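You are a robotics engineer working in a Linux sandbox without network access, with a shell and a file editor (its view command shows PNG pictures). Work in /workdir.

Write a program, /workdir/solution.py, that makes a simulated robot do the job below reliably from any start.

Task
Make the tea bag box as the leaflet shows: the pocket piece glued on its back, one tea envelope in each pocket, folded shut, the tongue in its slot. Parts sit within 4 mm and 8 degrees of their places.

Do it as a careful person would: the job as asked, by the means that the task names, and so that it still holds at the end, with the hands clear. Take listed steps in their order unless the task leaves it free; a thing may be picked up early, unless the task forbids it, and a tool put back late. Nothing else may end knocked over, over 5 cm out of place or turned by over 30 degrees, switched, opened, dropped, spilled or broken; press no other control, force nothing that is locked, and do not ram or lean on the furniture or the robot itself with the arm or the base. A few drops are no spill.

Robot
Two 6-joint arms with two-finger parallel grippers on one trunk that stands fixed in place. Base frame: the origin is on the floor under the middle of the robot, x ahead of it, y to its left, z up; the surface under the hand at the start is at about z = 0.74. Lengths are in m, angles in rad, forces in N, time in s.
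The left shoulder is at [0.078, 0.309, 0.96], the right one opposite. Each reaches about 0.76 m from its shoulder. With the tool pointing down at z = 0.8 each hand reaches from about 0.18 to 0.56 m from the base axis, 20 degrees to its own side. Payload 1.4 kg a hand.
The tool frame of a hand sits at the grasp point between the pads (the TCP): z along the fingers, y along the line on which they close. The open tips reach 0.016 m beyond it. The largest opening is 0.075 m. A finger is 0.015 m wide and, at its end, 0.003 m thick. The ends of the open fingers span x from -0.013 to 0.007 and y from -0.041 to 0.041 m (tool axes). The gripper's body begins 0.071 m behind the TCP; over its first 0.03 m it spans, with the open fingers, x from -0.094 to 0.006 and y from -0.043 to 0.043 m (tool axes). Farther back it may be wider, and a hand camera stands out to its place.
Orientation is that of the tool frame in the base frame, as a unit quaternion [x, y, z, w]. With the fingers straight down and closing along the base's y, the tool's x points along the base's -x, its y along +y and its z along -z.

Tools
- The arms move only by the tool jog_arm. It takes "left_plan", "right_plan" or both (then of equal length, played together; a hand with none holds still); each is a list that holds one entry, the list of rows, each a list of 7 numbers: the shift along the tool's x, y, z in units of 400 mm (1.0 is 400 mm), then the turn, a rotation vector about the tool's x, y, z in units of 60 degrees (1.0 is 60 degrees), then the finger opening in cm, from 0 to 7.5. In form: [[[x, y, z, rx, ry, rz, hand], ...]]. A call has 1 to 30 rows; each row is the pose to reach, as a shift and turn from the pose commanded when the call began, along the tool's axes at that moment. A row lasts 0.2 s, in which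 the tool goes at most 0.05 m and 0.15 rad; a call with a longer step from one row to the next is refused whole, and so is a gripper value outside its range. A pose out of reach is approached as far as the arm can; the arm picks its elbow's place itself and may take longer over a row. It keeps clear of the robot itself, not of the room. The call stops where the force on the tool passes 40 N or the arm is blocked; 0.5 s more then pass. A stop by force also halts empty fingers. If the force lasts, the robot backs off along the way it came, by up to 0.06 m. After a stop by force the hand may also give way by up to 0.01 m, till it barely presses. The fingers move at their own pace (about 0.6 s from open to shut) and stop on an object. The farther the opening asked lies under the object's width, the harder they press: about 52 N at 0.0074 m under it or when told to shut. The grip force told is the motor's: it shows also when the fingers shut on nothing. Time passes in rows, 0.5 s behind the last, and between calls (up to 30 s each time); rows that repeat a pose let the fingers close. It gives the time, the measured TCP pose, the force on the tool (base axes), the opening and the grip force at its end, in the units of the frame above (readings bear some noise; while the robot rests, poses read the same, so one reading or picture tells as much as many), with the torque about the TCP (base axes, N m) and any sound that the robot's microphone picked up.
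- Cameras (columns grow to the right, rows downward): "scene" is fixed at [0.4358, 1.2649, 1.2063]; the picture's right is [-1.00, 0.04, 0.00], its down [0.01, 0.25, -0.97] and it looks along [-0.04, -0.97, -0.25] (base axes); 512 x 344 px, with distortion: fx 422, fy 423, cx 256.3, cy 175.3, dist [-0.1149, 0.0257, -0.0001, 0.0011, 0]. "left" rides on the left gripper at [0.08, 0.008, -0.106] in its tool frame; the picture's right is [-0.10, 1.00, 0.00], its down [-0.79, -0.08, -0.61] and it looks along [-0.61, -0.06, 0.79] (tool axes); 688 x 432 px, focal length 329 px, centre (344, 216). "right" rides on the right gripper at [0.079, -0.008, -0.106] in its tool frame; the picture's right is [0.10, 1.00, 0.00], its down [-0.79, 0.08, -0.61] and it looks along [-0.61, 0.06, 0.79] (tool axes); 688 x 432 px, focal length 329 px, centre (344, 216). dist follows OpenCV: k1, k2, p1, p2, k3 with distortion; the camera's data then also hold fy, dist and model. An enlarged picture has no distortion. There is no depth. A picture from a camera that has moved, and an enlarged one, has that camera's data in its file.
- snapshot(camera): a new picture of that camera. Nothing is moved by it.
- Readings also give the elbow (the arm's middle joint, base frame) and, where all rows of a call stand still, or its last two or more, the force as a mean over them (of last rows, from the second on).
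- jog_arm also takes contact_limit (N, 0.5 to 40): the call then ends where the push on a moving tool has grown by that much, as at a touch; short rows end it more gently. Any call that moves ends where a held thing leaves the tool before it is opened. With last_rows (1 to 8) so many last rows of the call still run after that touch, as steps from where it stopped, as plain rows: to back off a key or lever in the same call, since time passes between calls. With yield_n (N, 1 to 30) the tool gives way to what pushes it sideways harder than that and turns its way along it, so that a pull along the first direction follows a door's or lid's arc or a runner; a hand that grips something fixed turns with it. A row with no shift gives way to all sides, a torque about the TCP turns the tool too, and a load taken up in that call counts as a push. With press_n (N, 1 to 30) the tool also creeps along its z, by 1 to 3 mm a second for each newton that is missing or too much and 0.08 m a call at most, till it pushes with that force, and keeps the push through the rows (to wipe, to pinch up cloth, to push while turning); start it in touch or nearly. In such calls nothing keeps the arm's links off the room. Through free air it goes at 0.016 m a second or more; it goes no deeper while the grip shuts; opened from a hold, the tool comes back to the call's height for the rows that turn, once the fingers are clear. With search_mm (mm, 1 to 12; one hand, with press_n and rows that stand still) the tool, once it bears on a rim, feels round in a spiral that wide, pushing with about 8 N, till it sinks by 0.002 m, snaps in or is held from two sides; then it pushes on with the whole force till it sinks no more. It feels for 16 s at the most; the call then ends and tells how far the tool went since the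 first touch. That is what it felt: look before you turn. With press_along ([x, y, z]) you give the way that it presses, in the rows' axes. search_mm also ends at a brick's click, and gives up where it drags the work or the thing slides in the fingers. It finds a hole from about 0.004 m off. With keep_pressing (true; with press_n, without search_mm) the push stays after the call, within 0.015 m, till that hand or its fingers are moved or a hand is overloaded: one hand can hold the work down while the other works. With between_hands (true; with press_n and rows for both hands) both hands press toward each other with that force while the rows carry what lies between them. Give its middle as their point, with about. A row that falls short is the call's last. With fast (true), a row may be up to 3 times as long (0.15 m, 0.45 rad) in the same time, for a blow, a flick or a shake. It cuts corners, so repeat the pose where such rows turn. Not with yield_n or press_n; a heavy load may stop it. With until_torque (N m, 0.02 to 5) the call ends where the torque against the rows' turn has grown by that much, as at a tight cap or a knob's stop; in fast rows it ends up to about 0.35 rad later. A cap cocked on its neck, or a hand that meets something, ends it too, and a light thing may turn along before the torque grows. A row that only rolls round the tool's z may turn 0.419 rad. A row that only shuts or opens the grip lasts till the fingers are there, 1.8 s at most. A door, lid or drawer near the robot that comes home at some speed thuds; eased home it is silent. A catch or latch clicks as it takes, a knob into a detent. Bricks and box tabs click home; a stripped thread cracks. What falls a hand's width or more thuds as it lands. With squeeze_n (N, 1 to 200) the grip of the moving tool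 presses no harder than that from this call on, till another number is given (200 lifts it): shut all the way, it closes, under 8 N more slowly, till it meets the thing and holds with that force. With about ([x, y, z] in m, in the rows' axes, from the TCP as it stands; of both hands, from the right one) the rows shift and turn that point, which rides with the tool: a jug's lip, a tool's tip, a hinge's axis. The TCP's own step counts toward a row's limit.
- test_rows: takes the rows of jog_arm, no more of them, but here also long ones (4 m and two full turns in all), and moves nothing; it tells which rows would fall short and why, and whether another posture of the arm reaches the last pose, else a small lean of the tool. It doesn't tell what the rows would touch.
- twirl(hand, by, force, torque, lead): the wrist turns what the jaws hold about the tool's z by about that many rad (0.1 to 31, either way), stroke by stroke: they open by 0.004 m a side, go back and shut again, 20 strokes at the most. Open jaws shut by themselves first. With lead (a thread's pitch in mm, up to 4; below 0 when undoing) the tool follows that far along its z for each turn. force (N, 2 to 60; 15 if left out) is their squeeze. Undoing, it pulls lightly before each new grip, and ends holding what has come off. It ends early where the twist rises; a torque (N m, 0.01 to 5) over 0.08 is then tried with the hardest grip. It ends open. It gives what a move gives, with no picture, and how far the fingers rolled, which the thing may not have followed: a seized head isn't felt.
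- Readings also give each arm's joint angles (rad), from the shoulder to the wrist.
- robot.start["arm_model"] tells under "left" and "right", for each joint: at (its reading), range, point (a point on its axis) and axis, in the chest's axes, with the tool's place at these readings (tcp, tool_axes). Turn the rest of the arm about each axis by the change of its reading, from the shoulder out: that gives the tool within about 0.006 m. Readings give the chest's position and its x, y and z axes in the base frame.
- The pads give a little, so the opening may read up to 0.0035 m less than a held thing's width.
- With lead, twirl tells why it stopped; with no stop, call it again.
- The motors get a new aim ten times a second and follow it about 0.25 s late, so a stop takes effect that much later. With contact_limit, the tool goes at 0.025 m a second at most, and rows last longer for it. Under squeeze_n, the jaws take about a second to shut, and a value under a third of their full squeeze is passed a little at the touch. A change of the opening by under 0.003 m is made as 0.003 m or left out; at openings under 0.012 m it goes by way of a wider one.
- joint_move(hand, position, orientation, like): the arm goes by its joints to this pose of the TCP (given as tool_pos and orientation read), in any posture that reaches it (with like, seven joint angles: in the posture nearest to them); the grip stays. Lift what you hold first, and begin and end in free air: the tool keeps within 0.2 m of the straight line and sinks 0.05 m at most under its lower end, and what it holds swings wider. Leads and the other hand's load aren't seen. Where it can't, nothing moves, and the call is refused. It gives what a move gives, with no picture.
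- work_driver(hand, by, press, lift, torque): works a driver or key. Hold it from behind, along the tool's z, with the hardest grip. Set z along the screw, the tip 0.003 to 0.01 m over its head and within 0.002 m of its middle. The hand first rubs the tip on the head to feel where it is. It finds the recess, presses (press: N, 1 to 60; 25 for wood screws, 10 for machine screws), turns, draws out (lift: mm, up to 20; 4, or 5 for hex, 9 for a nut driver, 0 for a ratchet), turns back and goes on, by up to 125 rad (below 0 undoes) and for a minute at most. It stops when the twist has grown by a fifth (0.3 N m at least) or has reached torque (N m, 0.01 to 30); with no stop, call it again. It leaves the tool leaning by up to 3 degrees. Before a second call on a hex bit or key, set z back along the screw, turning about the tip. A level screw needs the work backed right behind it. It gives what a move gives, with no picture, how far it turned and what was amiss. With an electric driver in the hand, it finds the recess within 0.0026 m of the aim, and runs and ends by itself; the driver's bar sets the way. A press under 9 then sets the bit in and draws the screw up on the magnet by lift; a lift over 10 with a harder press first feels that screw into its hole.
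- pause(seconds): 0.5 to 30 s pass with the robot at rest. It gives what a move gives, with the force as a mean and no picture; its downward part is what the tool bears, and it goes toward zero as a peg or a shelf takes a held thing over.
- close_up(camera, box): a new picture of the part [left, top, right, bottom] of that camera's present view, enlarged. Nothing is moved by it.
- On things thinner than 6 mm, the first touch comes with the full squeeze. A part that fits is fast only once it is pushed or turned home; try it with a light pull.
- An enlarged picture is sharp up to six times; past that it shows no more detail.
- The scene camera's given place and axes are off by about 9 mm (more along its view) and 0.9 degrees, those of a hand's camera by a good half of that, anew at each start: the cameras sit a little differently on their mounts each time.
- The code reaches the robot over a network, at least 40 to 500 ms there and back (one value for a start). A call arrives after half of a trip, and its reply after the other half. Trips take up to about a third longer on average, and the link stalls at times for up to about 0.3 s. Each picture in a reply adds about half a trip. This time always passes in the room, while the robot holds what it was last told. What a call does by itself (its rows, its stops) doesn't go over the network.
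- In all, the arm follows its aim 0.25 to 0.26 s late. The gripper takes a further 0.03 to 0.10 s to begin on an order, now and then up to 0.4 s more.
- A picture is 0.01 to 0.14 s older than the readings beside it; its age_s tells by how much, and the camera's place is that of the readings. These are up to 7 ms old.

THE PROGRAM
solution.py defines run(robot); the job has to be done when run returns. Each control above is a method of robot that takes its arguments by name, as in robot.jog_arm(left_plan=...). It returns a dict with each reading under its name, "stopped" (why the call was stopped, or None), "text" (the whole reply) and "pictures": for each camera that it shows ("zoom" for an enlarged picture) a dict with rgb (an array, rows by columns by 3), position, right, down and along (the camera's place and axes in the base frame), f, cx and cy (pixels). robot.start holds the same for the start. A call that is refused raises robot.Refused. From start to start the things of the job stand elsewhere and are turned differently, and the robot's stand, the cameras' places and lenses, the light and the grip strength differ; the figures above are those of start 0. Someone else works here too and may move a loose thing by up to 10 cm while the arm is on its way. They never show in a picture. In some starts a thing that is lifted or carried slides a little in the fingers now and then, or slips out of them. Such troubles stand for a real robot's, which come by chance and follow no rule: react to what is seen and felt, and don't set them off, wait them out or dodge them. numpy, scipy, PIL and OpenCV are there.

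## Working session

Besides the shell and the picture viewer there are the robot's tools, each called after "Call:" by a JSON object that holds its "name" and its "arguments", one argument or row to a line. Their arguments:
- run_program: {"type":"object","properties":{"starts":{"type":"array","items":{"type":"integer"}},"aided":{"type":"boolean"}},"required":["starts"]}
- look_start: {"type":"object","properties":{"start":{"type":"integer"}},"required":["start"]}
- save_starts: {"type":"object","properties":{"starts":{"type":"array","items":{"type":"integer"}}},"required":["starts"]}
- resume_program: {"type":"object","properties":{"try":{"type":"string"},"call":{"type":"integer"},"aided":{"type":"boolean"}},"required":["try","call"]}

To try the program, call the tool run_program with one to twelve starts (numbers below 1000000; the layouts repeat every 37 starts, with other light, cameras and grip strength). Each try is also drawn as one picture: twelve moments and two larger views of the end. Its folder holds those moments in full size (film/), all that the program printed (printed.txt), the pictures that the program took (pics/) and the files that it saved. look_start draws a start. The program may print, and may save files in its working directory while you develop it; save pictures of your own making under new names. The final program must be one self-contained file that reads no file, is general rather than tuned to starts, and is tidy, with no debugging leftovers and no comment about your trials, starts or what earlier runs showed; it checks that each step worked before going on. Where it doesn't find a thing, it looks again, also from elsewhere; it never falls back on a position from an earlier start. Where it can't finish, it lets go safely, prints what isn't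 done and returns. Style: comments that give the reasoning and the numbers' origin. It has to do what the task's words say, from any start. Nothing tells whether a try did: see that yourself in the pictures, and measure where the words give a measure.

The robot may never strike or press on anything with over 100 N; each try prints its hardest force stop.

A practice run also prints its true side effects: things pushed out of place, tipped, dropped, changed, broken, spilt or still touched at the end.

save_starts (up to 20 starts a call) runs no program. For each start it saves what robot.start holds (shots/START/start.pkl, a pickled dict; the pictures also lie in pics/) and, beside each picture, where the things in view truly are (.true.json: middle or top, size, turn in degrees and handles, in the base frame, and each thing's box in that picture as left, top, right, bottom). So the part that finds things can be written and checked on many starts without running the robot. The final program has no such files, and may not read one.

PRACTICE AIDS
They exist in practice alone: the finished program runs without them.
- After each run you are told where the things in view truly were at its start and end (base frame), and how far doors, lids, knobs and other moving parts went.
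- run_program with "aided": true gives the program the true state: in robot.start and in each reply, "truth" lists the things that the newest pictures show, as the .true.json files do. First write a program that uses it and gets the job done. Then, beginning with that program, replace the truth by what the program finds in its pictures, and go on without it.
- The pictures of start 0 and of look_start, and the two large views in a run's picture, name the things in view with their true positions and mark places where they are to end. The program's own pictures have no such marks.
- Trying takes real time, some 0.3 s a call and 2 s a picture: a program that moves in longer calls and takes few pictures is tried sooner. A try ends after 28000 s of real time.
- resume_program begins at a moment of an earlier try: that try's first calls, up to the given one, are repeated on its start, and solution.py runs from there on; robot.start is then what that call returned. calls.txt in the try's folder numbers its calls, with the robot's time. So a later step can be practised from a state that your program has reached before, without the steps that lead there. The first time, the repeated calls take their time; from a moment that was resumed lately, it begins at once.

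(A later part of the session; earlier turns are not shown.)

```bash
cd /workdir && cat src/a_geom.py src/b_shapes.py src/d_arm.py
```

```text
import copy
import time

import cv2
import numpy as np
from scipy.ndimage import gaussian_filter1d, map_coordinates
from scipy.optimize import least_squares
from scipy.spatial.transform import Rotation

MM = 0.001
X, Y, Z = np.eye(3)


def vec(*mm):
    """A vector in metres from millimetres."""
    return np.array(mm, float) * MM


def unit(v):
    return np.asarray(v, float) / np.linalg.norm(v)


def turn(v):
    """The rotation matrix of a rotation vector (Rodrigues)."""
    return cv2.Rodrigues(np.asarray(v, float))[0]


def about(axis, degrees):
    return turn(unit(axis) * np.radians(degrees))


def rotvec(R):
    return Rotation.from_matrix(R).as_rotvec()


def wrap(degrees):
    return (degrees + 180.0) % 360.0 - 180.0


def heading(v):
    return np.degrees(np.arctan2(v[1], v[0]))


class Pose:
    """A rigid placement. pose @ pose chains them, pose @ points maps points."""

    def __init__(self, p=(0, 0, 0), R=None):
        self.p = np.array(p, float)
        self.R = np.eye(3) if R is None else np.array(R, float)

    def __matmul__(self, other):
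        if isinstance(other, Pose):
            return Pose(self.R @ other.p + self.p, self.R @ other.R)
        return np.asarray(other) @ self.R.T + self.p

    def inv(self):
        return Pose(-self.R.T @ self.p, self.R.T)

    def shifted(self, d):
        return Pose(self.p + d, self.R)

    def nudged(self, x):
        """Shifted by x[:3] and turned by x[3:] about its own origin, both in the outer axes."""
        return Pose(self.p + x[:3], turn(x[3:6]) @ self.R)

    def minus(self, other):
        return np.r_[self.p - other.p, rotvec(self.R @ other.R.T)]

    @property
    def yaw(self):
        return heading(self.R[:, 0])

    def __repr__(self):
        return f"({np.round(self.p / MM, 1)} mm, {np.round(np.degrees(rotvec(self.R)), 1)} deg)"


def pointing(yaw, pitch=0.0, roll=0.0):
    """Tool axes: fingers down and the camera behind them for one who faces along yaw; pitch
    swings the fingertips forward, roll swings them to the left."""
    return about(Z, yaw) @ about(Y, -pitch) @ about(X, roll) @ np.diag([-1.0, 1.0, -1.0])


class Chain:
    """An arm's kinematics, from robot.start["arm_model"]. The third of its seven joints is fixed."""
    MOVING = [0, 1, 3, 4, 5, 6]

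    def __init__(self, start, hand):
        model = start["arm_model"][hand]
        chest = Pose(start["chest position"], np.array(start["chest axes"]).T)
        self.at = np.array(model["at"])[self.MOVING]
        self.limits = np.array(model["range"])[self.MOVING]
        self.points = chest @ np.array(model["point"])[self.MOVING]
        self.axes = np.array([unit(chest.R @ model["axis"][j]) for j in self.MOVING])
        u, _, vt = np.linalg.svd(np.array(model["tool_axes"]).T)
        self.tool = chest @ Pose(model["tcp"], u @ vt)
        # With the elbow and the wrist's yaw at a right angle and all else at zero, the upper arm
        # stands up and the hand points ahead: the link lengths for the inverse are read off there.
        tool, points, axes = self.forward([0, 0, np.pi / 2, 0, np.pi / 2, 0], True)
        self.base = points[0]
        self.signs = np.sign([axes[0, 2], axes[4, 2], axes[5, 0]])
        wrist = np.array([points[4, 0], self.base[1], points[3, 2]])
        self.wrist_in_tool = tool.inv() @ wrist
        self.shoulder = np.array([points[1, 0] - self.base[0], points[1, 2]])
        self.upper = points[2, 2] - points[1, 2]
        fore = points[3] - points[2]
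        self.fore, self.fore_bend = np.hypot(fore[0], fore[2]), np.arctan2(fore[2], fore[0])
        self.hand = wrist[0] - points[3, 0]

    def forward(self, q, with_joints=False):
        link, points, axes = Pose(), [], []
        for point, axis, angle in zip(self.points, self.axes, np.asarray(q) - self.at):
            points.append(link @ point)
            axes.append(link.R @ axis)
            R = turn(axis * angle)
            link = link @ Pose(point - R @ point, R)
        tool = link @ self.tool
        return (tool, np.array(points), np.array(axes)) if with_joints else tool

    def inverse(self, pose):
        """Joint angles (elbow up) and the least room that is left to a joint's limit or to the
        stretched arm, in rad; below zero the pose is out of reach."""
        wrist = pose @ self.wrist_in_tool - self.base
        swing = np.arctan2(wrist[1], wrist[0])
        R = turn(Z * -swing) @ pose.R
        dip, yaw = np.arctan2(-R[2, 2], R[0, 2]), np.arcsin(np.clip(R[1, 2], -1, 1))
        rest = (turn(Y * dip) @ turn(Z * yaw)).T @ R
        roll = np.arctan2(rest[2, 1], rest[1, 1])
        ahead = np.hypot(wrist[0], wrist[1]) - self.hand * np.cos(dip) - self.shoulder[0]
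        up = wrist[2] + self.base[2] + self.hand * np.sin(dip) - self.shoulder[1]
        cos = (ahead ** 2 + up ** 2 - self.upper ** 2 - self.fore ** 2) / (2 * self.upper * self.fore)
        bend = np.arccos(np.clip(cos, -1, 1))
        lean = np.arctan2(ahead, up) - np.arctan2(self.fore * np.sin(bend), self.upper + self.fore * np.cos(bend))
        elbow = bend + self.fore_bend
        q = np.array([swing * self.signs[0], lean, elbow, dip + np.pi / 2 - lean - elbow,
                      np.pi / 2 + yaw * self.signs[1], roll * self.signs[2]])
        stretch = bend - 0.25 if cos < 1 else -0.25 - (cos - 1) * 3
        return q, min(np.min(q - self.limits[:, 0]), np.min(self.limits[:, 1] - q), stretch)


# ------------------------------------------------------------------------------------------------
# The things of the job. All sizes are in mm, measured on the parts with the hand cameras.
#
# The box's frame lies on the inside of the back panel, in its middle: u (x) runs along the blank
# toward the front panel, v (y) across it, w (z) up. The pocket piece has the same frame when it is
# in its place. An envelope's frame is in its middle, with x toward the edge that goes in first.
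# ------------------------------------------------------------------------------------------------
TABLE = 0.74
CARD = 1.5
LEDGES = ((-7.5, 0.8), (-7.5, 10.1), (-1.5, 19.0))    # u where each pocket's floor begins, w of it
MOUTHS = (-7.5, -1.5, 4.7)                            # u where each pocket's roof begins
ORDER = ("green", "yellow", "purple")                 # the leaflet's steps 3 to 5, lowest pocket first


class Shape:
    """A thing as a set of flat faces; points are in metres."""

    def __init__(self, faces):
        self.points = np.concatenate(faces) * MM
        self.faces = np.split(np.arange(len(self.points)), np.cumsum([len(f) for f in faces])[:-1])
        self.edges = np.concatenate([np.c_[f, np.roll(f, -1)] for f in self.faces])


def prism(outline, low, high):
    """The faces of a plane outline drawn up from one height to another."""
    a, b = (np.c_[outline, np.full(len(outline), h)] for h in (low, high))
    return [a, b] + [np.array([a[i - 1], a[i], b[i], b[i - 1]]) for i in range(len(a))]


def oblong(u0, u1, v):
    return np.array([(u0, -v), (u1, -v), (u1, v), (u0, v)], float)


def piece_faces():
    """A plate, two pleated side walls, the end wall and three dividers with stepped mouths."""
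    faces = prism(oblong(-44.5, 44.5, 39), 0, 0.8)
    pleats = [(34.5 if i % 2 else 31.5, 1.2 + 4.35 * i) for i in range(9)]
    for side in (1, -1):
        for (v0, w0), (v1, w1) in zip(pleats, pleats[1:]):
            faces.append([(-29.4, side * v0, w0), (44, side * v0, w0), (44, side * v1, w1), (-29.4, side * v1, w1)])
    faces.append([(44.3, -33, 0.8), (44.3, 33, 0.8), (44.3, 33, 36), (44.3, -33, 36)])
    return faces + [np.c_[oblong(u, 44, 32), np.full(4, w)] for u, w in zip(MOUTHS, (9.7, 18.6, 27.4))]


def round_faces(profile, sides=20):
    """A turned body from its (radius, height) profile."""
    ring = np.array([(np.cos(a), np.sin(a)) for a in np.arange(sides) * 2 * np.pi / sides])
    rings = [np.c_[ring * r, np.full(sides, h)] for r, h in profile]
    return [rings[0], rings[-1]] + [np.array([a[i - 1], a[i], b[i], b[i - 1]])
                                    for a, b in zip(rings, rings[1:]) for i in range(sides)]


# The blank's creases: u of each and the way (+u or -u) in which its wing runs on.
BOTTOM, FRONT, TOP, FLAP, TONGUE = range(5)
CREASES = ((46, 1), (84, 1), (-46, -1), (-86, -1), (-116, -1))
FRONT_END, TONGUE_END, SLOT = 173, -124, 145.5
FLAT, SHUT = np.zeros(5), np.full(5, 90.0)
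PANELS = (oblong(-46, 46, 40), oblong(46, 84, 40), oblong(84, FRONT_END, 40), oblong(-86, -46, 40),
          np.array([(-86, -40), (-86, 40), (-110, 40), (-116, 34), (-116, -34), (-110, -40)], float),
          np.array([(-116, -13.5), (-116, 13.5), (-121, 13.5), (-124, 10.5), (-124, -10.5), (-121, -13.5)]))


def panel_frames(angles):
    """For the back and the panel behind each crease: where a point of the flat blank goes to."""
    frames = [Pose()]
    for k, ((u, way), angle) in enumerate(zip(CREASES, angles)):
        axis, R = vec(u, 0, -CARD / 2), about(Y, -way * angle)
        frames.append(frames[0 if k in (BOTTOM, TOP) else -1] @ Pose(axis - R @ axis, R))
    return frames


class Box(Shape):
    """The blank, with or without the pocket piece; folded() gives its points at some angles."""

    def __init__(self, with_piece):
        parts = [prism(panel, -CARD, 0) for panel in PANELS]
        if with_piece:
            parts[0] += piece_faces()
        super().__init__(sum(parts, []))
        self.panel = np.concatenate([np.full(sum(map(len, part)), k) for k, part in enumerate(parts)])

    def folded(self, angles):
        points = self.points.copy()
        for k, frame in enumerate(panel_frames(angles)):
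            points[self.panel == k] = frame @ self.points[self.panel == k]
        return points


BLANK, BOX = Box(False), Box(True)
PIECE = Shape(piece_faces())
# An envelope is 68 x 56 x 5 with rounded edges: two slabs stand for the rounding.
ENVELOPE = Shape(prism(oblong(-34, 34, 28), -1, 1) + prism(oblong(-33, 33, 27), -2.5, 2.5))
RACKED = Shape(prism(oblong(-34, 16, 28), -1, 1) + prism(oblong(-33, 16, 27), -2.5, 2.5))   # above the rack's bars
# The shut front's marks, from the slot's middle: the slot and the white oval that is printed beyond it.
SLIT = Shape([np.c_[oblong(-2, 2, 15.5), np.zeros(4)]])
OVAL = Shape([[(36.6 + 21.2 * np.cos(a), 24.2 * np.sin(a), 0) for a in np.radians(range(0, 360, 10))]])
# The flap's white print, from the middle of the tongue's crease.
PRINT = Shape([[(-27, -37, 0), (-7, -37, 0), (-3, -33, 0), (-3, 33, 0), (-7, 37, 0), (-27, 37, 0)]])
BOARD = Shape(prism(oblong(-150, 150, 60), 0, 8))
# The bottle's frame is at its nozzle; the holder hides all under 30 mm.
HOLSTERED = Shape(round_faces([(15, 32), (15, 102), (13, 106), (9, 108)]))
BOTTLE = Shape(round_faces([(13, 30.5), (14.9, 32.5), (14.9, 102), (13, 106), (9, 108)]))
NOZZLE = Shape(round_faces([(0.8, 0), (3, 21.8), (8, 21.9), (8, 25)]))
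BAND = Shape(round_faces([(14.9, 83.1), (14.9, 94)])[9:17])         # the green band's side toward -x
HOLE = Shape(round_faces([(9.3, 29.9), (9.3, 30)]))                 # the holder's, in the same frame


def finger_points(side, opening):
    """Corners of a finger in the tool's frame: a plate that thickens and widens away from its tip."""
    return np.array([(x, side * (opening / MM / 2 + y), z) for x, z, thick in
                     ((7, 16, 3), (-13, 16, 3), (7, -24, 13), (7, -56, 24), (-94, -56, 24))
                     for y in (0, thick)]) * MM


HAND_BODY = np.array([(x, y, z) for x in (-94, 7) for y in (-50, 50) for z in (-63, -101)]) * MM
TIP = vec(-3, 0, 16)            # the middle of the fingers' ends,
TOE, HEEL = vec(7, 0, 16), vec(-13, 0, 16)      # their corner on the camera's side, and the other
# The corner of each fingertip that the hand's camera sees topmost, from the finger's inner face.
APEX = vec(5.0, 1.7, 16.0)


# ------------------------------------------------------------------------------------------------
# The arms. The readings come from the motors, so the true pose is modelled: an offset in each joint,
# a shift and tilt of the arm's foot, a shift and turn of the camera on its mount, a shift of the hand.
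# Bench.calibrate finds these numbers; all poses outside this class are true poses.
# ------------------------------------------------------------------------------------------------
class Trouble(Exception):
    """A step has not worked, or cannot be done as things stand."""


ERROR_SPREAD = np.r_[0.01, [0.04] * 5, [0.008] * 3, [0.015] * 2, [0.005] * 3, [0.008] * 3, 0.0015, 0.0015, 0.004]
# The joints give under the hand's weight, by so many rad for each metre of its lever (measured).
GIVE = np.array([0, 0.017, 0.014, 0.08, 0.09, 0])
# Balls (x, y, z, radius in mm, tool frame) that cover the hand's body, its motor and its camera.
HAND_BALLS = np.array([(x, y, -82, 27) for x in (-70, -44, -16) for y in (-26, 26)]
                      + [(-44, 0, z, 36) for z in (-115, -145, -175)]
                      + [(80, 0, -106, 25), (50, 0, -116, 14), (20, 0, -124, 14)]) * MM

FINGER_BALLS = np.array([(x, 0.8 * r, z, r) for x, z, r in (
    (-3, 11, 4), (-3, -5, 8), (-22, -8, 8), (-5, -30, 12), (-42, -30, 12), (-5, -50, 14), (-75, -52, 14))]) * MM


class Arm:
    def __init__(self, robot, hand):
        self.robot, self.hand, self.chain = robot, hand, Chain(robot.start, hand)
        self.error = np.zeros(len(ERROR_SPREAD))
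        self.note(robot.start)
        self.given_mount = self.chain.forward(self.q).inv() @ self.camera_in(robot.start["pictures"][hand])
        self.command = self.q           # the joint angles of the pose last commanded
        self.trim = np.zeros(6)         # what has to be commanded on top to arrive, in the joints
        self.goal = self.pose
        self.opening = 7.5 if self.width > 0.07 else 100 * self.width       # as commanded, cm
        self.load = np.zeros((0, 3))    # points of the held thing, in the tool's frame

    def note(self, reply):
        read = Pose(reply[self.hand + "_tool_pos"], Rotation.from_quat(reply[self.hand + "_orientation"]).as_matrix())
        self.q = self.chain.inverse(read)[0]
        self.width, self.squeeze = reply[self.hand + "_width"], reply[self.hand + "_gripper_force"]
        self.force = np.array(reply[self.hand + "_force"])

    @staticmethod
    def camera_in(picture):
        u, _, vt = np.linalg.svd(np.array([picture["right"], picture["down"], picture["along"]]).T)
        return Pose(picture["position"], u @ vt)

    def joints_in(self, picture):
        return self.chain.inverse(self.camera_in(picture) @ self.given_mount.inv())[0]

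    def offsets(self, q, error):
        """True minus read joint angles."""
        tool, points, axes = self.chain.forward(q, True)
        lever = tool @ vec(-35, 0, -95) - points
        return error[:6] + GIVE * (lever[:, 0] * axes[:, 1] - lever[:, 1] * axes[:, 0])

    def foot(self, error):
        R = turn(np.r_[error[9:11], 0])
        return Pose(self.chain.base - R @ self.chain.base + error[6:9], R)

    def tool(self, q, error=None):
        error = self.error if error is None else error
        return self.foot(error) @ self.chain.forward(q + self.offsets(q, error)) @ Pose(error[17:])

    def mount(self, error=None):
        return self.given_mount.nudged((self.error if error is None else error)[11:17])

    def camera(self, q, error=None):
        return self.tool(q, error) @ self.mount(error)

    @property
    def pose(self):
        return self.tool(self.q)

    def joints_for(self, pose):
        """The readings at which the tool truly has this pose."""
        q, room = self.chain.inverse(self.foot(self.error).inv() @ pose @ Pose(-self.error[17:]))
        if room < -0.1 or self.room(pose) < -0.01:
            raise Trouble(f"the {self.hand} hand cannot reach {pose}")
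        return q - self.offsets(q, self.error)

    def room(self, pose):
        """How far (rad) the pose is from the end of the arm's range, whichever way it is read."""
        q, room = self.chain.inverse(self.foot(self.error).inv() @ pose @ Pose(-self.error[17:]))
        q = q - self.error[:6]
        return min(room, np.min(q - self.chain.limits[:, 0]), np.min(self.chain.limits[:, 1] - q))

    def balls(self, q, opening=None):
        """Balls (x, y, z, radius) at these joint angles: those of the hand's body and the forearm,
        and those of the fingers and their load."""
        tool, points, _ = self.chain.forward(q + self.error[:6], True)
        tool, points = self.foot(self.error) @ tool @ Pose(self.error[17:]), self.foot(self.error) @ points
        half = (self.width if opening is None else opening) / 2
        fingers = np.r_[FINGER_BALLS + (0, half, 0, 0), (FINGER_BALLS + (0, half, 0, 0)) * (1, -1, 1, 1),
                        np.c_[self.load, np.zeros(len(self.load))]]
        links = [(*points[4], 0.042), (*points[3], 0.045)] + [
            (*(points[3] + (points[2] - points[3]) * s), 0.036) for s in (0.25, 0.5, 0.75, 1)]
        return np.r_[np.c_[tool @ HAND_BALLS[:, :3], HAND_BALLS[:, 3]], links], np.c_[tool @ fingers[:, :3], fingers[:, 3]]

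    def bulk(self):
        return np.concatenate(self.balls(self.q))

    def play(self, path, **options):
        """Command these joint angles, one a row. False if the call was stopped."""
        for first in range(0, len(path), 30):
            origin, part = self.chain.forward(self.command).inv(), path[first:first + 30]
            steps = [origin @ self.chain.forward(q) for q in part]
            rows = [[*map(float, step.p / 0.4), *map(float, rotvec(step.R) / np.radians(60)), float(self.opening)]
                    for step in steps]
            reply = self.robot.jog_arm(**{self.hand + "_plan": [rows]}, **options)
            self.note(reply)
            if reply["stopped"]:
                self.command, self.goal = self.q, self.pose
                return False
            self.command = part[-1]
        return True

    def through(self, joints, step=0.03, **options):
        """Pass through these joint readings, in rows of at most step and 0.12 rad (the limit is 0.15)."""
        path, low, high = [self.command], self.chain.limits[:, 0] + 0.005, self.chain.limits[:, 1] - 0.005
        for q in joints:
            a, b = path[-1], np.clip(q + self.trim, low, high)
            poses = [self.chain.forward(a + (b - a) * s) for s in np.linspace(0, 1, 6)]
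            moves = np.array([n.minus(p) for p, n in zip(poses, poses[1:])]) * 5
            rows = int(max(np.linalg.norm(moves[:, :3], axis=1).max() / step,
                           np.linalg.norm(moves[:, 3:], axis=1).max() / 0.12)) + 1
            path += [a + (b - a) * (i + 1) / rows for i in range(rows)]
        self.goal = self.tool(joints[-1])
        return self.play(path[1:], **options)

    def go(self, *poses, step=0.02, **options):
        """Straight lines from the last goal through these poses. False if the call was stopped."""
        joints, at = [], self.goal
        for pose in poses:
            d = pose.minus(at)
            count = int(max(np.linalg.norm(d[:3]) / step, np.linalg.norm(d[3:]) / 0.1) * 1.05) + 1
            joints += [self.joints_for(at.nudged(d * (i + 1) / count)) for i in range(count)]
            at = pose
        done = self.through(joints, step * 1.5, **options)
        if done:
            self.goal = poses[-1]
        return done

    def settle(self, within=0.0005, tries=5):
        """The joints' friction leaves the tool off its goal: add what is missing to the command."""
        goal = self.goal
        for _ in range(tries):
            miss = goal.minus(self.pose)
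            if np.linalg.norm(miss[:3]) < within and np.linalg.norm(miss[3:]) < within * 20:
                break
            self.trim = np.clip(self.trim + 0.8 * (self.joints_for(goal) - self.q), -0.025, 0.025)
            if not self.go(goal):
                break

    def creep(self, *poses, step=0.006):
        """Along straight lines in short calls, each of which makes up for the lag of the one before."""
        for pose in poses:
            start, d = self.goal, pose.minus(self.goal)
            count = int(max(np.linalg.norm(d[:3]) / step, np.linalg.norm(d[3:]) / (10 * step))) + 1
            for i in range(count):
                self.trim = np.clip(self.trim + 0.5 * (self.joints_for(self.goal) - self.q), -0.025, 0.025)
                if not self.go(start.nudged(d * (i + 1) / count), step=step / 2):
                    raise Trouble(f"the {self.hand} hand was stopped")

    def press(self, way, force, reach):
        """Step along a direction until the tool pushes with this force. Returns the push, or None if
        nothing is met. The force reading holds the joints' friction, so only its growth counts."""
        free = None
        for _ in range(round(reach / 0.0015)):
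            self.go(self.goal.shifted(way * 0.0015))
            free = -self.force @ way if free is None else free
            if -self.force @ way - free > force:
                return -self.force @ way - free
        return None

    def fingers(self, cm, **options):
        """Set the opening and wait until the fingers have stopped."""
        self.opening = cm
        for _ in range(8):
            before = self.width
            self.play([self.command] * 2, **options)
            if abs(self.width - cm / 100) < 0.0012 or (abs(self.width - before) < 0.0003 and self.squeeze > 1.5):
                break

    def rest(self):
        """The arm creeps on for a second or so after a move: wait until it stands."""
        for _ in range(6):
            before = self.q
            self.note(self.robot.pause(seconds=0.5))
            if np.abs(self.q - before).max() < 0.002:
                break

    def look(self):
        """A picture; it is older than its readings, so the arm has to be at rest."""
        self.rest()
        return View(self, self.robot.snapshot(camera=self.hand)["pictures"][self.hand])
```

```bash
cd /workdir && cat src/c_eyes.py src/e_room.py
```

```text
# ------------------------------------------------------------------------------------------------
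# Seeing. Each thing is told from the table by a ratio of colours, which shadows and exposure leave
# alone, and is located by fitting its model's outline to the edges of that ratio.
# ------------------------------------------------------------------------------------------------
# A colour is log(R/G), log(B/G) and -log(G), less the table's. In the first two, card lies near
# (0.14, 0.23) and up to (0.6, 0.1) in its own shade, the envelopes near (-0.6, -0.1), (0, -0.6) and
# (0.1, 0.7), and white near (-0.3, 0.3). For each tint: weights that give 1 about halfway from the
# table, and bounds on the first two.
TINTS = {"card": ((3.7, 3.7, 0), (-0.03, -1), (2, 0.45)), "green": ((-3, 0, 0), (-2, -0.45), (0, 0.15)),
         "yellow": ((0, -3.3, 0), (-0.3, -2), (0.2, 0)), "purple": ((0, 2.4, 0), (-0.08, 0.47), (0.45, 2)),
         "white": ((-2.7, 2.7, 0), (-2, 0.1), (-0.1, 1)), "pale": ((-1.2, 5.5, 0), (-2, 0.1), (0, 1)),
         "dark": ((0, 0, 1.1), (-2, -2), (2, 2))}


class View:
    """A hand camera's picture with the joint readings and the finger opening that go with it."""

    def __init__(self, arm, picture):
        self.arm, self.q, self.opening = arm, arm.joints_in(picture), arm.width
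        self.rgb = np.asarray(picture["rgb"])
        # Pixel centres are whole numbers here; the camera's data count from the picture's corner.
        self.f, self.centre = picture["f"], np.array([picture["cx"], picture["cy"]]) - 0.5
        self.hidden = np.zeros(self.rgb.shape[:2], np.uint8)
        for part in (finger_points(1, self.opening), finger_points(-1, self.opening), HAND_BODY):
            self.hide(part, arm.mount(), 2)
        smooth = cv2.GaussianBlur(self.rgb.astype(np.float32), (0, 0), 0.7) + 8
        logs = np.log(np.dstack([smooth[..., ::2], np.ones_like(self.hidden)]) / smooth[..., 1:2])
        # The table is what lies near (0.28, -0.34).
        wood = logs[(np.abs(logs[..., :2] - (0.32, -0.36)) < (0.12, 0.15)).all(2) & (self.hidden == 0)]
        self.colours = logs - (np.median(wood, 0) if len(wood) > 5000 else np.float32((0.28, -0.34, -4.8)))
        # The same differences without the logarithm: where two colours blur, these mix evenly.
        self.linear = (np.exp(self.colours) - 1) * smooth[..., 1:2]
        self.colours *= 1 + np.clip(smooth[..., 1:2] - 125, 0, 60) / 100        # bright parts are paler

    @property
    def camera(self):
        return self.arm.camera(self.q)

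    def hide(self, points, camera=None, margin=0):
        """Leave out what lies behind the convex body with these corners, and a margin (px) round it."""
        camera = camera or self.camera
        points = points[(camera.inv() @ points)[:, 2] > 0.005]
        if len(points) > 2:
            corners = np.clip(self.pixels(points, camera), -3000, 3000).astype(np.int32)
            cv2.fillConvexPoly(self.hidden, cv2.convexHull(corners), 1)
            cv2.polylines(self.hidden, [cv2.convexHull(corners)], True, 1, 2 * margin + 1)

    def pixels(self, points, camera=None):
        d = (camera or self.camera).inv() @ points
        return self.centre + self.f * d[..., :2] / np.maximum(d[..., 2:], 0.002)

    def rays(self, pixels):
        d = (np.asarray(pixels, float) - self.centre) / self.f
        return np.concatenate([d, np.ones_like(d[..., :1])], -1) @ self.camera.R.T

    def on_level(self, pixels, z):
        """Where the lines of sight through these pixels meet a height."""
        rays, eye = self.rays(pixels), self.camera.p
        return eye + rays * (z - eye[2]) / np.minimum(rays[..., 2:], -0.02)

    def tint(self, colour):
        return self.colours @ np.float32(TINTS[colour][0])

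    def mask(self, colour):
        _, low, high = TINTS[colour]
        within = ((self.colours[..., :2] > low) & (self.colours[..., :2] < high)).all(2)
        within &= (self.rgb.max(2) > 25) | (colour == "dark")
        return ((self.tint(colour) > 1) & within & (self.hidden == 0)).astype(np.uint8)

    def shown(self, points, camera=None):
        """The share of these points that the picture shows, or would show from another place."""
        return np.mean(sample(self.hidden, self.pixels(points, camera), 1) == 0)

    def silhouette(self, shape, points, camera=None, scale=1.0):
        corners = (np.clip(self.pixels(points, camera), -3000, 3000) + 0.5) * scale - 0.5
        corners = np.round(corners * 16).astype(np.int32)
        image = np.zeros([round(n * scale) for n in self.hidden.shape], np.uint8)
        for face in shape.faces:
            cv2.fillConvexPoly(image, corners[face], 1, cv2.LINE_8, 4)
        return image

    def outline(self, shape, points, camera):
        """Samples of the model's outline, every 3 px: the edges' ends, the share of the way between
        them, the pixels and the outward normals."""
        ends = shape.edges[np.all((camera.inv() @ points)[shape.edges, 2] > 0.02, axis=1)]
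        a, b = self.pixels(points, camera)[ends].transpose(1, 0, 2)
        length = np.linalg.norm(b - a, axis=1)
        counts = np.clip(np.round(length / 3), 0, 300).astype(int)
        which = np.repeat(np.arange(len(ends)), counts)
        share = (np.arange(len(which)) - np.repeat(np.cumsum(counts) - counts, counts) + 0.5) / counts[which]
        ends, normals = ends[which], (b - a)[which, ::-1] * (1, -1) / length[which, None]
        pixels = self.pixels(along(points, ends, share), camera)
        keep = sample(self.hidden, pixels, 1) == 0
        ends, share, pixels, normals = ends[keep], share[keep], pixels[keep], normals[keep]
        # Drawn three times as large, the silhouette tells to half a pixel which edges bound it.
        drawn = self.silhouette(shape, points, camera, 3.0)
        left, right = (sample(drawn, (pixels + s * normals + 0.5) * 3 - 0.5, 1) for s in (0.5, -0.5))
        keep = np.nonzero(left != right)[0]
        keep = keep[np.unique(np.round(pixels[keep] / 2.5), axis=0, return_index=True)[1]]
        return ends[keep], share[keep], pixels[keep], normals[keep] * np.where(left[keep] > 0, -1, 1)[:, None]

    def edges(self, colour, pixels, normals, reach):
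        """How far along each normal the colour falls off most steeply; nan where it doesn't."""
        steps = np.arange(-reach - 4, reach + 4.1, 0.5)
        line, rows = pixels[:, None] + steps[:, None] * normals[:, None], np.arange(len(pixels))
        fall, even = (-2 * gaussian_filter1d(map_coordinates(image, [line[..., 1], line[..., 0]], order=1, mode="nearest"),
                                             1.6, axis=1, order=1)
                      for image in (np.minimum(self.tint(colour), 2.2), self.linear @ np.float32(TINTS[colour][0])))
        fall[cv2.dilate(sample(self.hidden, line, 1), np.ones((1, 7), np.uint8)) > 0] = 0
        best = 8 + np.argmax((fall * (1 - 0.5 * (steps / (reach + 3)) ** 2))[:, 8:-8], axis=1)
        found = (fall[rows, best] > 0.15) & (fall[rows, best - 1] > 0) & (fall[rows, best + 1] > 0)
        # In the ratios a dark thing seems a pixel smaller all round; the linear colours put that right.
        best += np.argmax(even[rows[:, None], best[:, None] + np.arange(-3, 4)], axis=1) - 3
        a, b, c = (even[rows, best + k] for k in (-1, 0, 1))
        return np.where(found, steps[best] + np.clip(0.25 * (a - c) / np.minimum(a - 2 * b + c, -1e-9), -0.5, 0.5), np.nan)


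def fingertips(views):
    """The pixels of the two fingers' apexes (left one first) in pictures taken with one opening. They
    are the topmost points of what is dark in nearly all of them, within 22 px of their given place."""
    red = np.percentile([view.rgb[..., 0] for view in views], 70, axis=0).astype(np.float32)
    red, tips = cv2.GaussianBlur(cv2.resize(red, None, fx=4, fy=4, interpolation=cv2.INTER_CUBIC), (0, 0), 2), []
    for side in (-1, 1):
        guess = views[0].pixels(apex(side, views[0].opening), views[0].arm.given_mount)
        x0, y0 = np.round(4 * (guess - (34, 40))).astype(int)
        patch = red[y0:y0 + 4 * 86, x0:x0 + 4 * 68]
        dark, light = np.percentile(patch, 2), np.median(patch[:40])
        _, labels, stats, _ = cv2.connectedComponentsWithStats((patch < (dark + light) / 2).astype(np.uint8))
        rooted = [k for k in np.unique(labels[-1]) if k]
        if light < 1.5 * dark or not rooted:
            raise Trouble("the fingertips are not to be made out")
        rows, columns = np.nonzero(labels == max(rooted, key=lambda k: stats[k, cv2.CC_STAT_AREA]))
        top, middle = rows.min(), columns[rows < rows.min() + 6].mean()
        tips.append((np.array([x0 + middle, y0 + top - 0.5]) + 0.5) / 4 - 0.5)
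    return np.array(tips)


def apex(side, opening):
    return APEX * (1, side, 1) + Y * side * opening / 2


def along(points, ends, share):
    return points[ends[:, 0]] * (1 - share[:, None]) + points[ends[:, 1]] * share[:, None]


def sample(image, pixels, outside):
    """The image at the nearest pixels."""
    x, y = np.round(pixels).astype(int).T
    inside = (x >= 0) & (y >= 0) & (x < image.shape[1]) & (y < image.shape[0])
    values = np.where(inside, image[np.clip(y, 0, image.shape[0] - 1), np.clip(x, 0, image.shape[1] - 1)], outside)
    return np.ascontiguousarray(values.T.astype(image.dtype))


def fit(sights, spread, reaches, extra=None, x=None):
    """Fit parameters x (zero at first, with these standard deviations) to outlines in pictures.
    sights lists (view, shape, colour, place), where place(x) gives the shape's points and the
    camera. Edges are sought within each reach (px) in turn. extra(x) may add more residuals.
    Returns x and, for each sight, the share of its outline that has an edge within 1.5 px."""
    spread = np.asarray(spread, float)
    x = np.zeros(len(spread)) if x is None else x
    for reach in reaches:
        matches, totals = [], []
        for view, shape, colour, place in sights:
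            ends, share, pixels, normals = view.outline(shape, *place(x))
            offset = view.edges(colour, pixels, normals, reach) if len(ends) else np.zeros(0)
            ok = np.isfinite(offset)
            matches.append((ends[ok], share[ok], pixels[ok] + normals[ok] * offset[ok, None], normals[ok]))
            totals.append(len(ends))

        def misses(x):
            result = []
            for (view, _, _, place), (ends, share, found, normals) in zip(sights, matches):
                points, camera = place(x)
                result.append(np.sum((view.pixels(along(points, ends, share), camera) - found) * normals, 1))
            return result

        def residuals(x):
            return np.concatenate(misses(x) + [x / spread] + ([extra(x)] if extra else []))

        count, r = sum(len(m[0]) for m in matches), residuals(x)
        slopes = np.array([(residuals(x + step) - r) * 100 for step in np.diag(spread / 100)]).T
        # Least squares on the linear model, reweighted so that stray edges lose their say.
        change, weights = np.zeros(len(x)), np.ones(len(r))
        for scale in np.geomspace(reach, max(0.5, reach / 8), 6):
            weights[:count] = 1 / np.sqrt(1 + ((r + slopes @ change)[:count] / scale) ** 2) / max(1, reach / 4)
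            change = np.linalg.lstsq(slopes * weights[:, None], -r * weights, rcond=None)[0]
        x = x + change * spread
    return x, np.array([np.sum(np.abs(m) < 1.5) / max(total, 25) for m, total in zip(misses(x), totals)])


FINE, ROUGH = (5, 3, 2), (18, 12, 8, 5, 3, 2)
# What is left open for a thing on the table: the arm's own error in height and tilt is small.
ON_TABLE = (0.02, 0.02, 0.0008, 0.005, 0.005, 0.3)
UNMOVED = (0.002, 0.002, 0.0015, 0.005, 0.005, 0.03)
ROUGHLY_ON_TABLE = (0.03, 0.03, 0.004, 0.02, 0.02, 0.3)


def locate(views, shape, colour, pose, spread=ON_TABLE, reaches=ROUGH, points=None):
    """The pose of a rigid thing near the given one, and the share of its outline that fits."""
    points = shape.points if points is None else points
    sights = [(v, shape, colour, lambda x, camera=v.camera: (pose.nudged(x) @ points, camera)) for v in views]
    x, shares = fit(sights, spread, reaches)
    return pose.nudged(x), shares.max()


def locate_box(views, pose, angles, spread, slack, reaches=ROUGH):
    """The same for the box, with the angles of its creases, which may be off by about slack (degrees)."""
    sights = [(v, BOX, "card", lambda x, camera=v.camera: (pose.nudged(x) @ BOX.folded(angles + x[6:]), camera)) for v in views]
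    x, shares = fit(sights, np.r_[spread, slack * np.ones(5)], reaches)
    return pose.nudged(x), angles + x[6:], shares.max()


def locate_held(view, marks, held):
    """The same for a thing in the view's own hand, in the tool's frame; marks lists (shape, its points,
    colour). Between the pads it can slide along x and z and turn about y: such changes are tried."""
    camera, best = view.arm.mount(), (0.0, held)
    for dx, dz, dr in [(0, 0, 0), (0, 0.012, 0), (0.012, 0, 0), (-0.012, 0, 0), (0, 0, 0.3), (0, 0, -0.3)]:
        start = Pose().nudged(np.array([dx, 0, dz, 0, dr, 0])) @ held
        sights = [(view, shape, colour, lambda x, points=points: (Pose().nudged(x) @ start @ points, camera))
                  for shape, points, colour in marks]
        x, shares = fit(sights, (0.005, 0.001, 0.005, 0.01, 0.1, 0.01), ROUGH)
        best = max(best, (shares.mean() - 0.1 * (best[0] > 0), Pose().nudged(x) @ start), key=lambda entry: entry[0])
        if best[0] > 0.7:
            break
    return best[1], best[0]


def unmoved(before, view, region):
    """Whether the fine shading inside a region matches best at the same height in both pictures."""
    logs = [np.log(v.rgb[..., 0].astype(np.float32) + 8) for v in (before, view)]
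    a, b = (np.tanh(10 * (cv2.GaussianBlur(g, (0, 0), 1) - cv2.GaussianBlur(g, (0, 0), 3))) for g in logs)
    region = cv2.erode(region & (1 - view.hidden), np.ones((7, 7), np.uint8)) > 0
    match = [np.corrcoef(a[region], np.roll(b, k, 0)[region])[0, 1] for k in range(-8, 9)]
    note("  unmoved", np.argmax(match) - 8, max(match))  # DEV
    return abs(np.argmax(match) - 8) <= 1 and max(match) > 0.5


def search(view, shape, points, mask, stances, turns, allowed):
    """Candidates [(overlap, pose)], best first, for a thing that may be at any allowed place, in one
    of the stances (poses at the right height) and turned in any way. Each blob of the mask is
    compared with the model's silhouette, in a picture of a quarter the size."""
    camera, scale = view.camera, 0.25
    mask, hidden = (cv2.resize(m.astype(np.float32), None, fx=scale, fy=scale, interpolation=cv2.INTER_AREA) > 0.3
                    for m in (mask, view.hidden))
    count, labels = cv2.connectedComponents(cv2.morphologyEx(mask.astype(np.uint8), cv2.MORPH_CLOSE, np.ones((3, 3), np.uint8)))
    middle, found = (points.min(0) + points.max(0)) / 2, []

    def centre_of(region, z):
        rows, columns = np.nonzero(region)
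        return view.on_level((np.array([columns.mean(), rows.mean()]) + 0.5) / scale - 0.5, z)

    for k in range(1, count):
        blob = np.zeros(mask.shape, np.uint8)       # filled, since labels and glue make holes in it
        cv2.fillConvexPoly(blob, cv2.convexHull(cv2.findNonZero((labels == k).astype(np.uint8))), 1)
        blob = (blob > 0) & ~hidden
        for stance in stances if blob.sum() > 15 else []:
            z = (stance @ middle)[2]
            target = centre_of(blob, z)
            for angle in turns if allowed(target) else []:
                pose = Pose(R=about(Z, angle)) @ stance
                pose = pose.shifted(target - pose @ middle)
                for last in [False] * 4 + [True]:
                    drawn = (view.silhouette(shape, pose @ points, camera, scale) > 0) & ~hidden
                    if not drawn.any():
                        break
                    if last:
                        found.append((np.sum(drawn & (mask | blob)) / np.sum(drawn | blob), pose))
                    else:
                        pose = pose.shifted(target - centre_of(drawn, z))
    return sorted(found, key=lambda entry: -entry[0])


# ------------------------------------------------------------------------------------------------
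# The room. The robot does not keep clear of it by itself, so each thing is kept as a block.
# ------------------------------------------------------------------------------------------------
def block(pose, points):
    """The block round some points of a frame: (pose of its middle, half sizes)."""
    low, high = np.min(points, 0), np.max(points, 0)
    return pose @ Pose((low + high) / 2), (high - low) / 2


def first_good(options, ease, what):
    """The first option with an ease of 1, or else the best."""
    best = (0.15, None)
    for option in options:
        best = max(best, (ease(option), option), key=lambda entry: entry[0])
        if best[0] >= 1:
            break
    note("  ease", what, best[0])  # DEV
    if best[1] is None:
        raise Trouble(f"no room to {what}")
    return best[1]


class Room:
    def __init__(self, arms):
        self.arms = arms
        # The plate that the arms stand on, as the cameras show it.
        self.blocks = {"plate": block(Pose(), [(-0.3, -0.45, 0.7), (0.16, 0.45, 0.87)])}

    def gap(self, balls, without=(), beside=None):
        """The least distance from these balls to the table, the blocks and another set of balls."""
        gaps = [] if "table" in without else [balls[:, 2] - TABLE - balls[:, 3]]
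        for name, (pose, half) in self.blocks.items():
            if name not in without:
                out = np.abs(pose.inv() @ balls[:, :3]) - half
                gaps.append(np.linalg.norm(np.maximum(out, 0), axis=1) + np.minimum(out.max(1), 0) - balls[:, 3])
        if beside is not None:
            apart = np.linalg.norm(balls[:, None, :3] - beside[:, :3], axis=2) - beside[:, 3]
            gaps.append(apart.min(1) - balls[:, 3])
        return np.min(gaps)

    def other(self, arm):
        return self.arms["left" if arm.hand == "right" else "right"]

    def ease(self, arm, poses, near=(), opening=None, beside=None):
        """How comfortably the arm takes all these poses: 1 stands for 0.1 rad left in every joint
        and 15 mm round the hand, and below 0 a pose is out of reach or touches something. The
        fingers and their load may come close to the things named in near."""
        least = np.inf
        for pose in poses:
            least = min(least, arm.room(pose) / 0.1)
            if least <= 0:
                return least
        for pose in poses:
            body, fingers = arm.balls(arm.joints_for(pose), opening)
            least = min(least, self.gap(body, (), beside) / 0.015, self.gap(fingers, near, beside) / 0.015)
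            if least <= 0:
                break
        return least

    def travel(self, arm, pose, step=0.035):
        """Take the arm by its joints to a pose; it rises at either end as far as it must to keep clear."""
        other = self.other(arm)
        beside, ends = other.bulk(), (arm.joints_for(arm.goal), arm.joints_for(pose))
        opening = max(arm.width, arm.opening / 100)

        def gap(q):
            return self.gap(np.concatenate(arm.balls(q, opening)), beside=beside)

        def raised(q, height):
            """Straight up, and as far back toward the arm's base as its reach asks for."""
            at = arm.tool(q)
            for back in (0, 0.03, 0.06, 0.1, 0.15, 0.2):
                above = at.shifted(Z * height + unit((arm.chain.base - at.p) * (1, 1, 0)) * back)
                if arm.room(above) > 0.02:
                    return [arm.joints_for(above)]
            return [np.clip(q - np.array([0, 3, 0, 0, 0, 0]) * height, *arm.chain.limits.T)]

        wanted, best = min(0.02, gap(ends[0]) - 0.002, gap(ends[1]) - 0.002), (-np.inf, None)
        heights = (0, 0.03, 0.07, 0.12, 0.18)
        for up, down in sorted(((a, b) for a in heights for b in heights), key=sum):
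            way = [ends[0], *(raised(ends[0], up) if up else []), *(raised(ends[1], down) if down else []), ends[1]]
            path = [a + (b - a) * s for a, b in zip(way, way[1:])
                    for s in np.linspace(0, 1, int(np.abs(b - a).max() / 0.06) + 3)]
            # Away from the ends a full 20 mm is asked for, since things may not be quite where they seem.
            tips = np.array([arm.chain.forward(q).p for q in path])
            away = np.minimum(*(np.linalg.norm(tips - tips[k], axis=1) for k in (0, -1)))
            spare = min(gap(q) - min(0.02, wanted + max(0, d - 0.02) / 4) for q, d in zip(path, away))
            best = max(best, (spare, way), key=lambda entry: entry[0])
            if spare >= 0:
                break
        if best[0] < -0.012:
            raise Trouble(f"no clear way for the {arm.hand} hand")
        arm.trim = np.zeros(6)
        if not arm.through(best[1][1:], step):
            raise Trouble(f"the {arm.hand} hand was stopped on its way")
        arm.goal = pose
```

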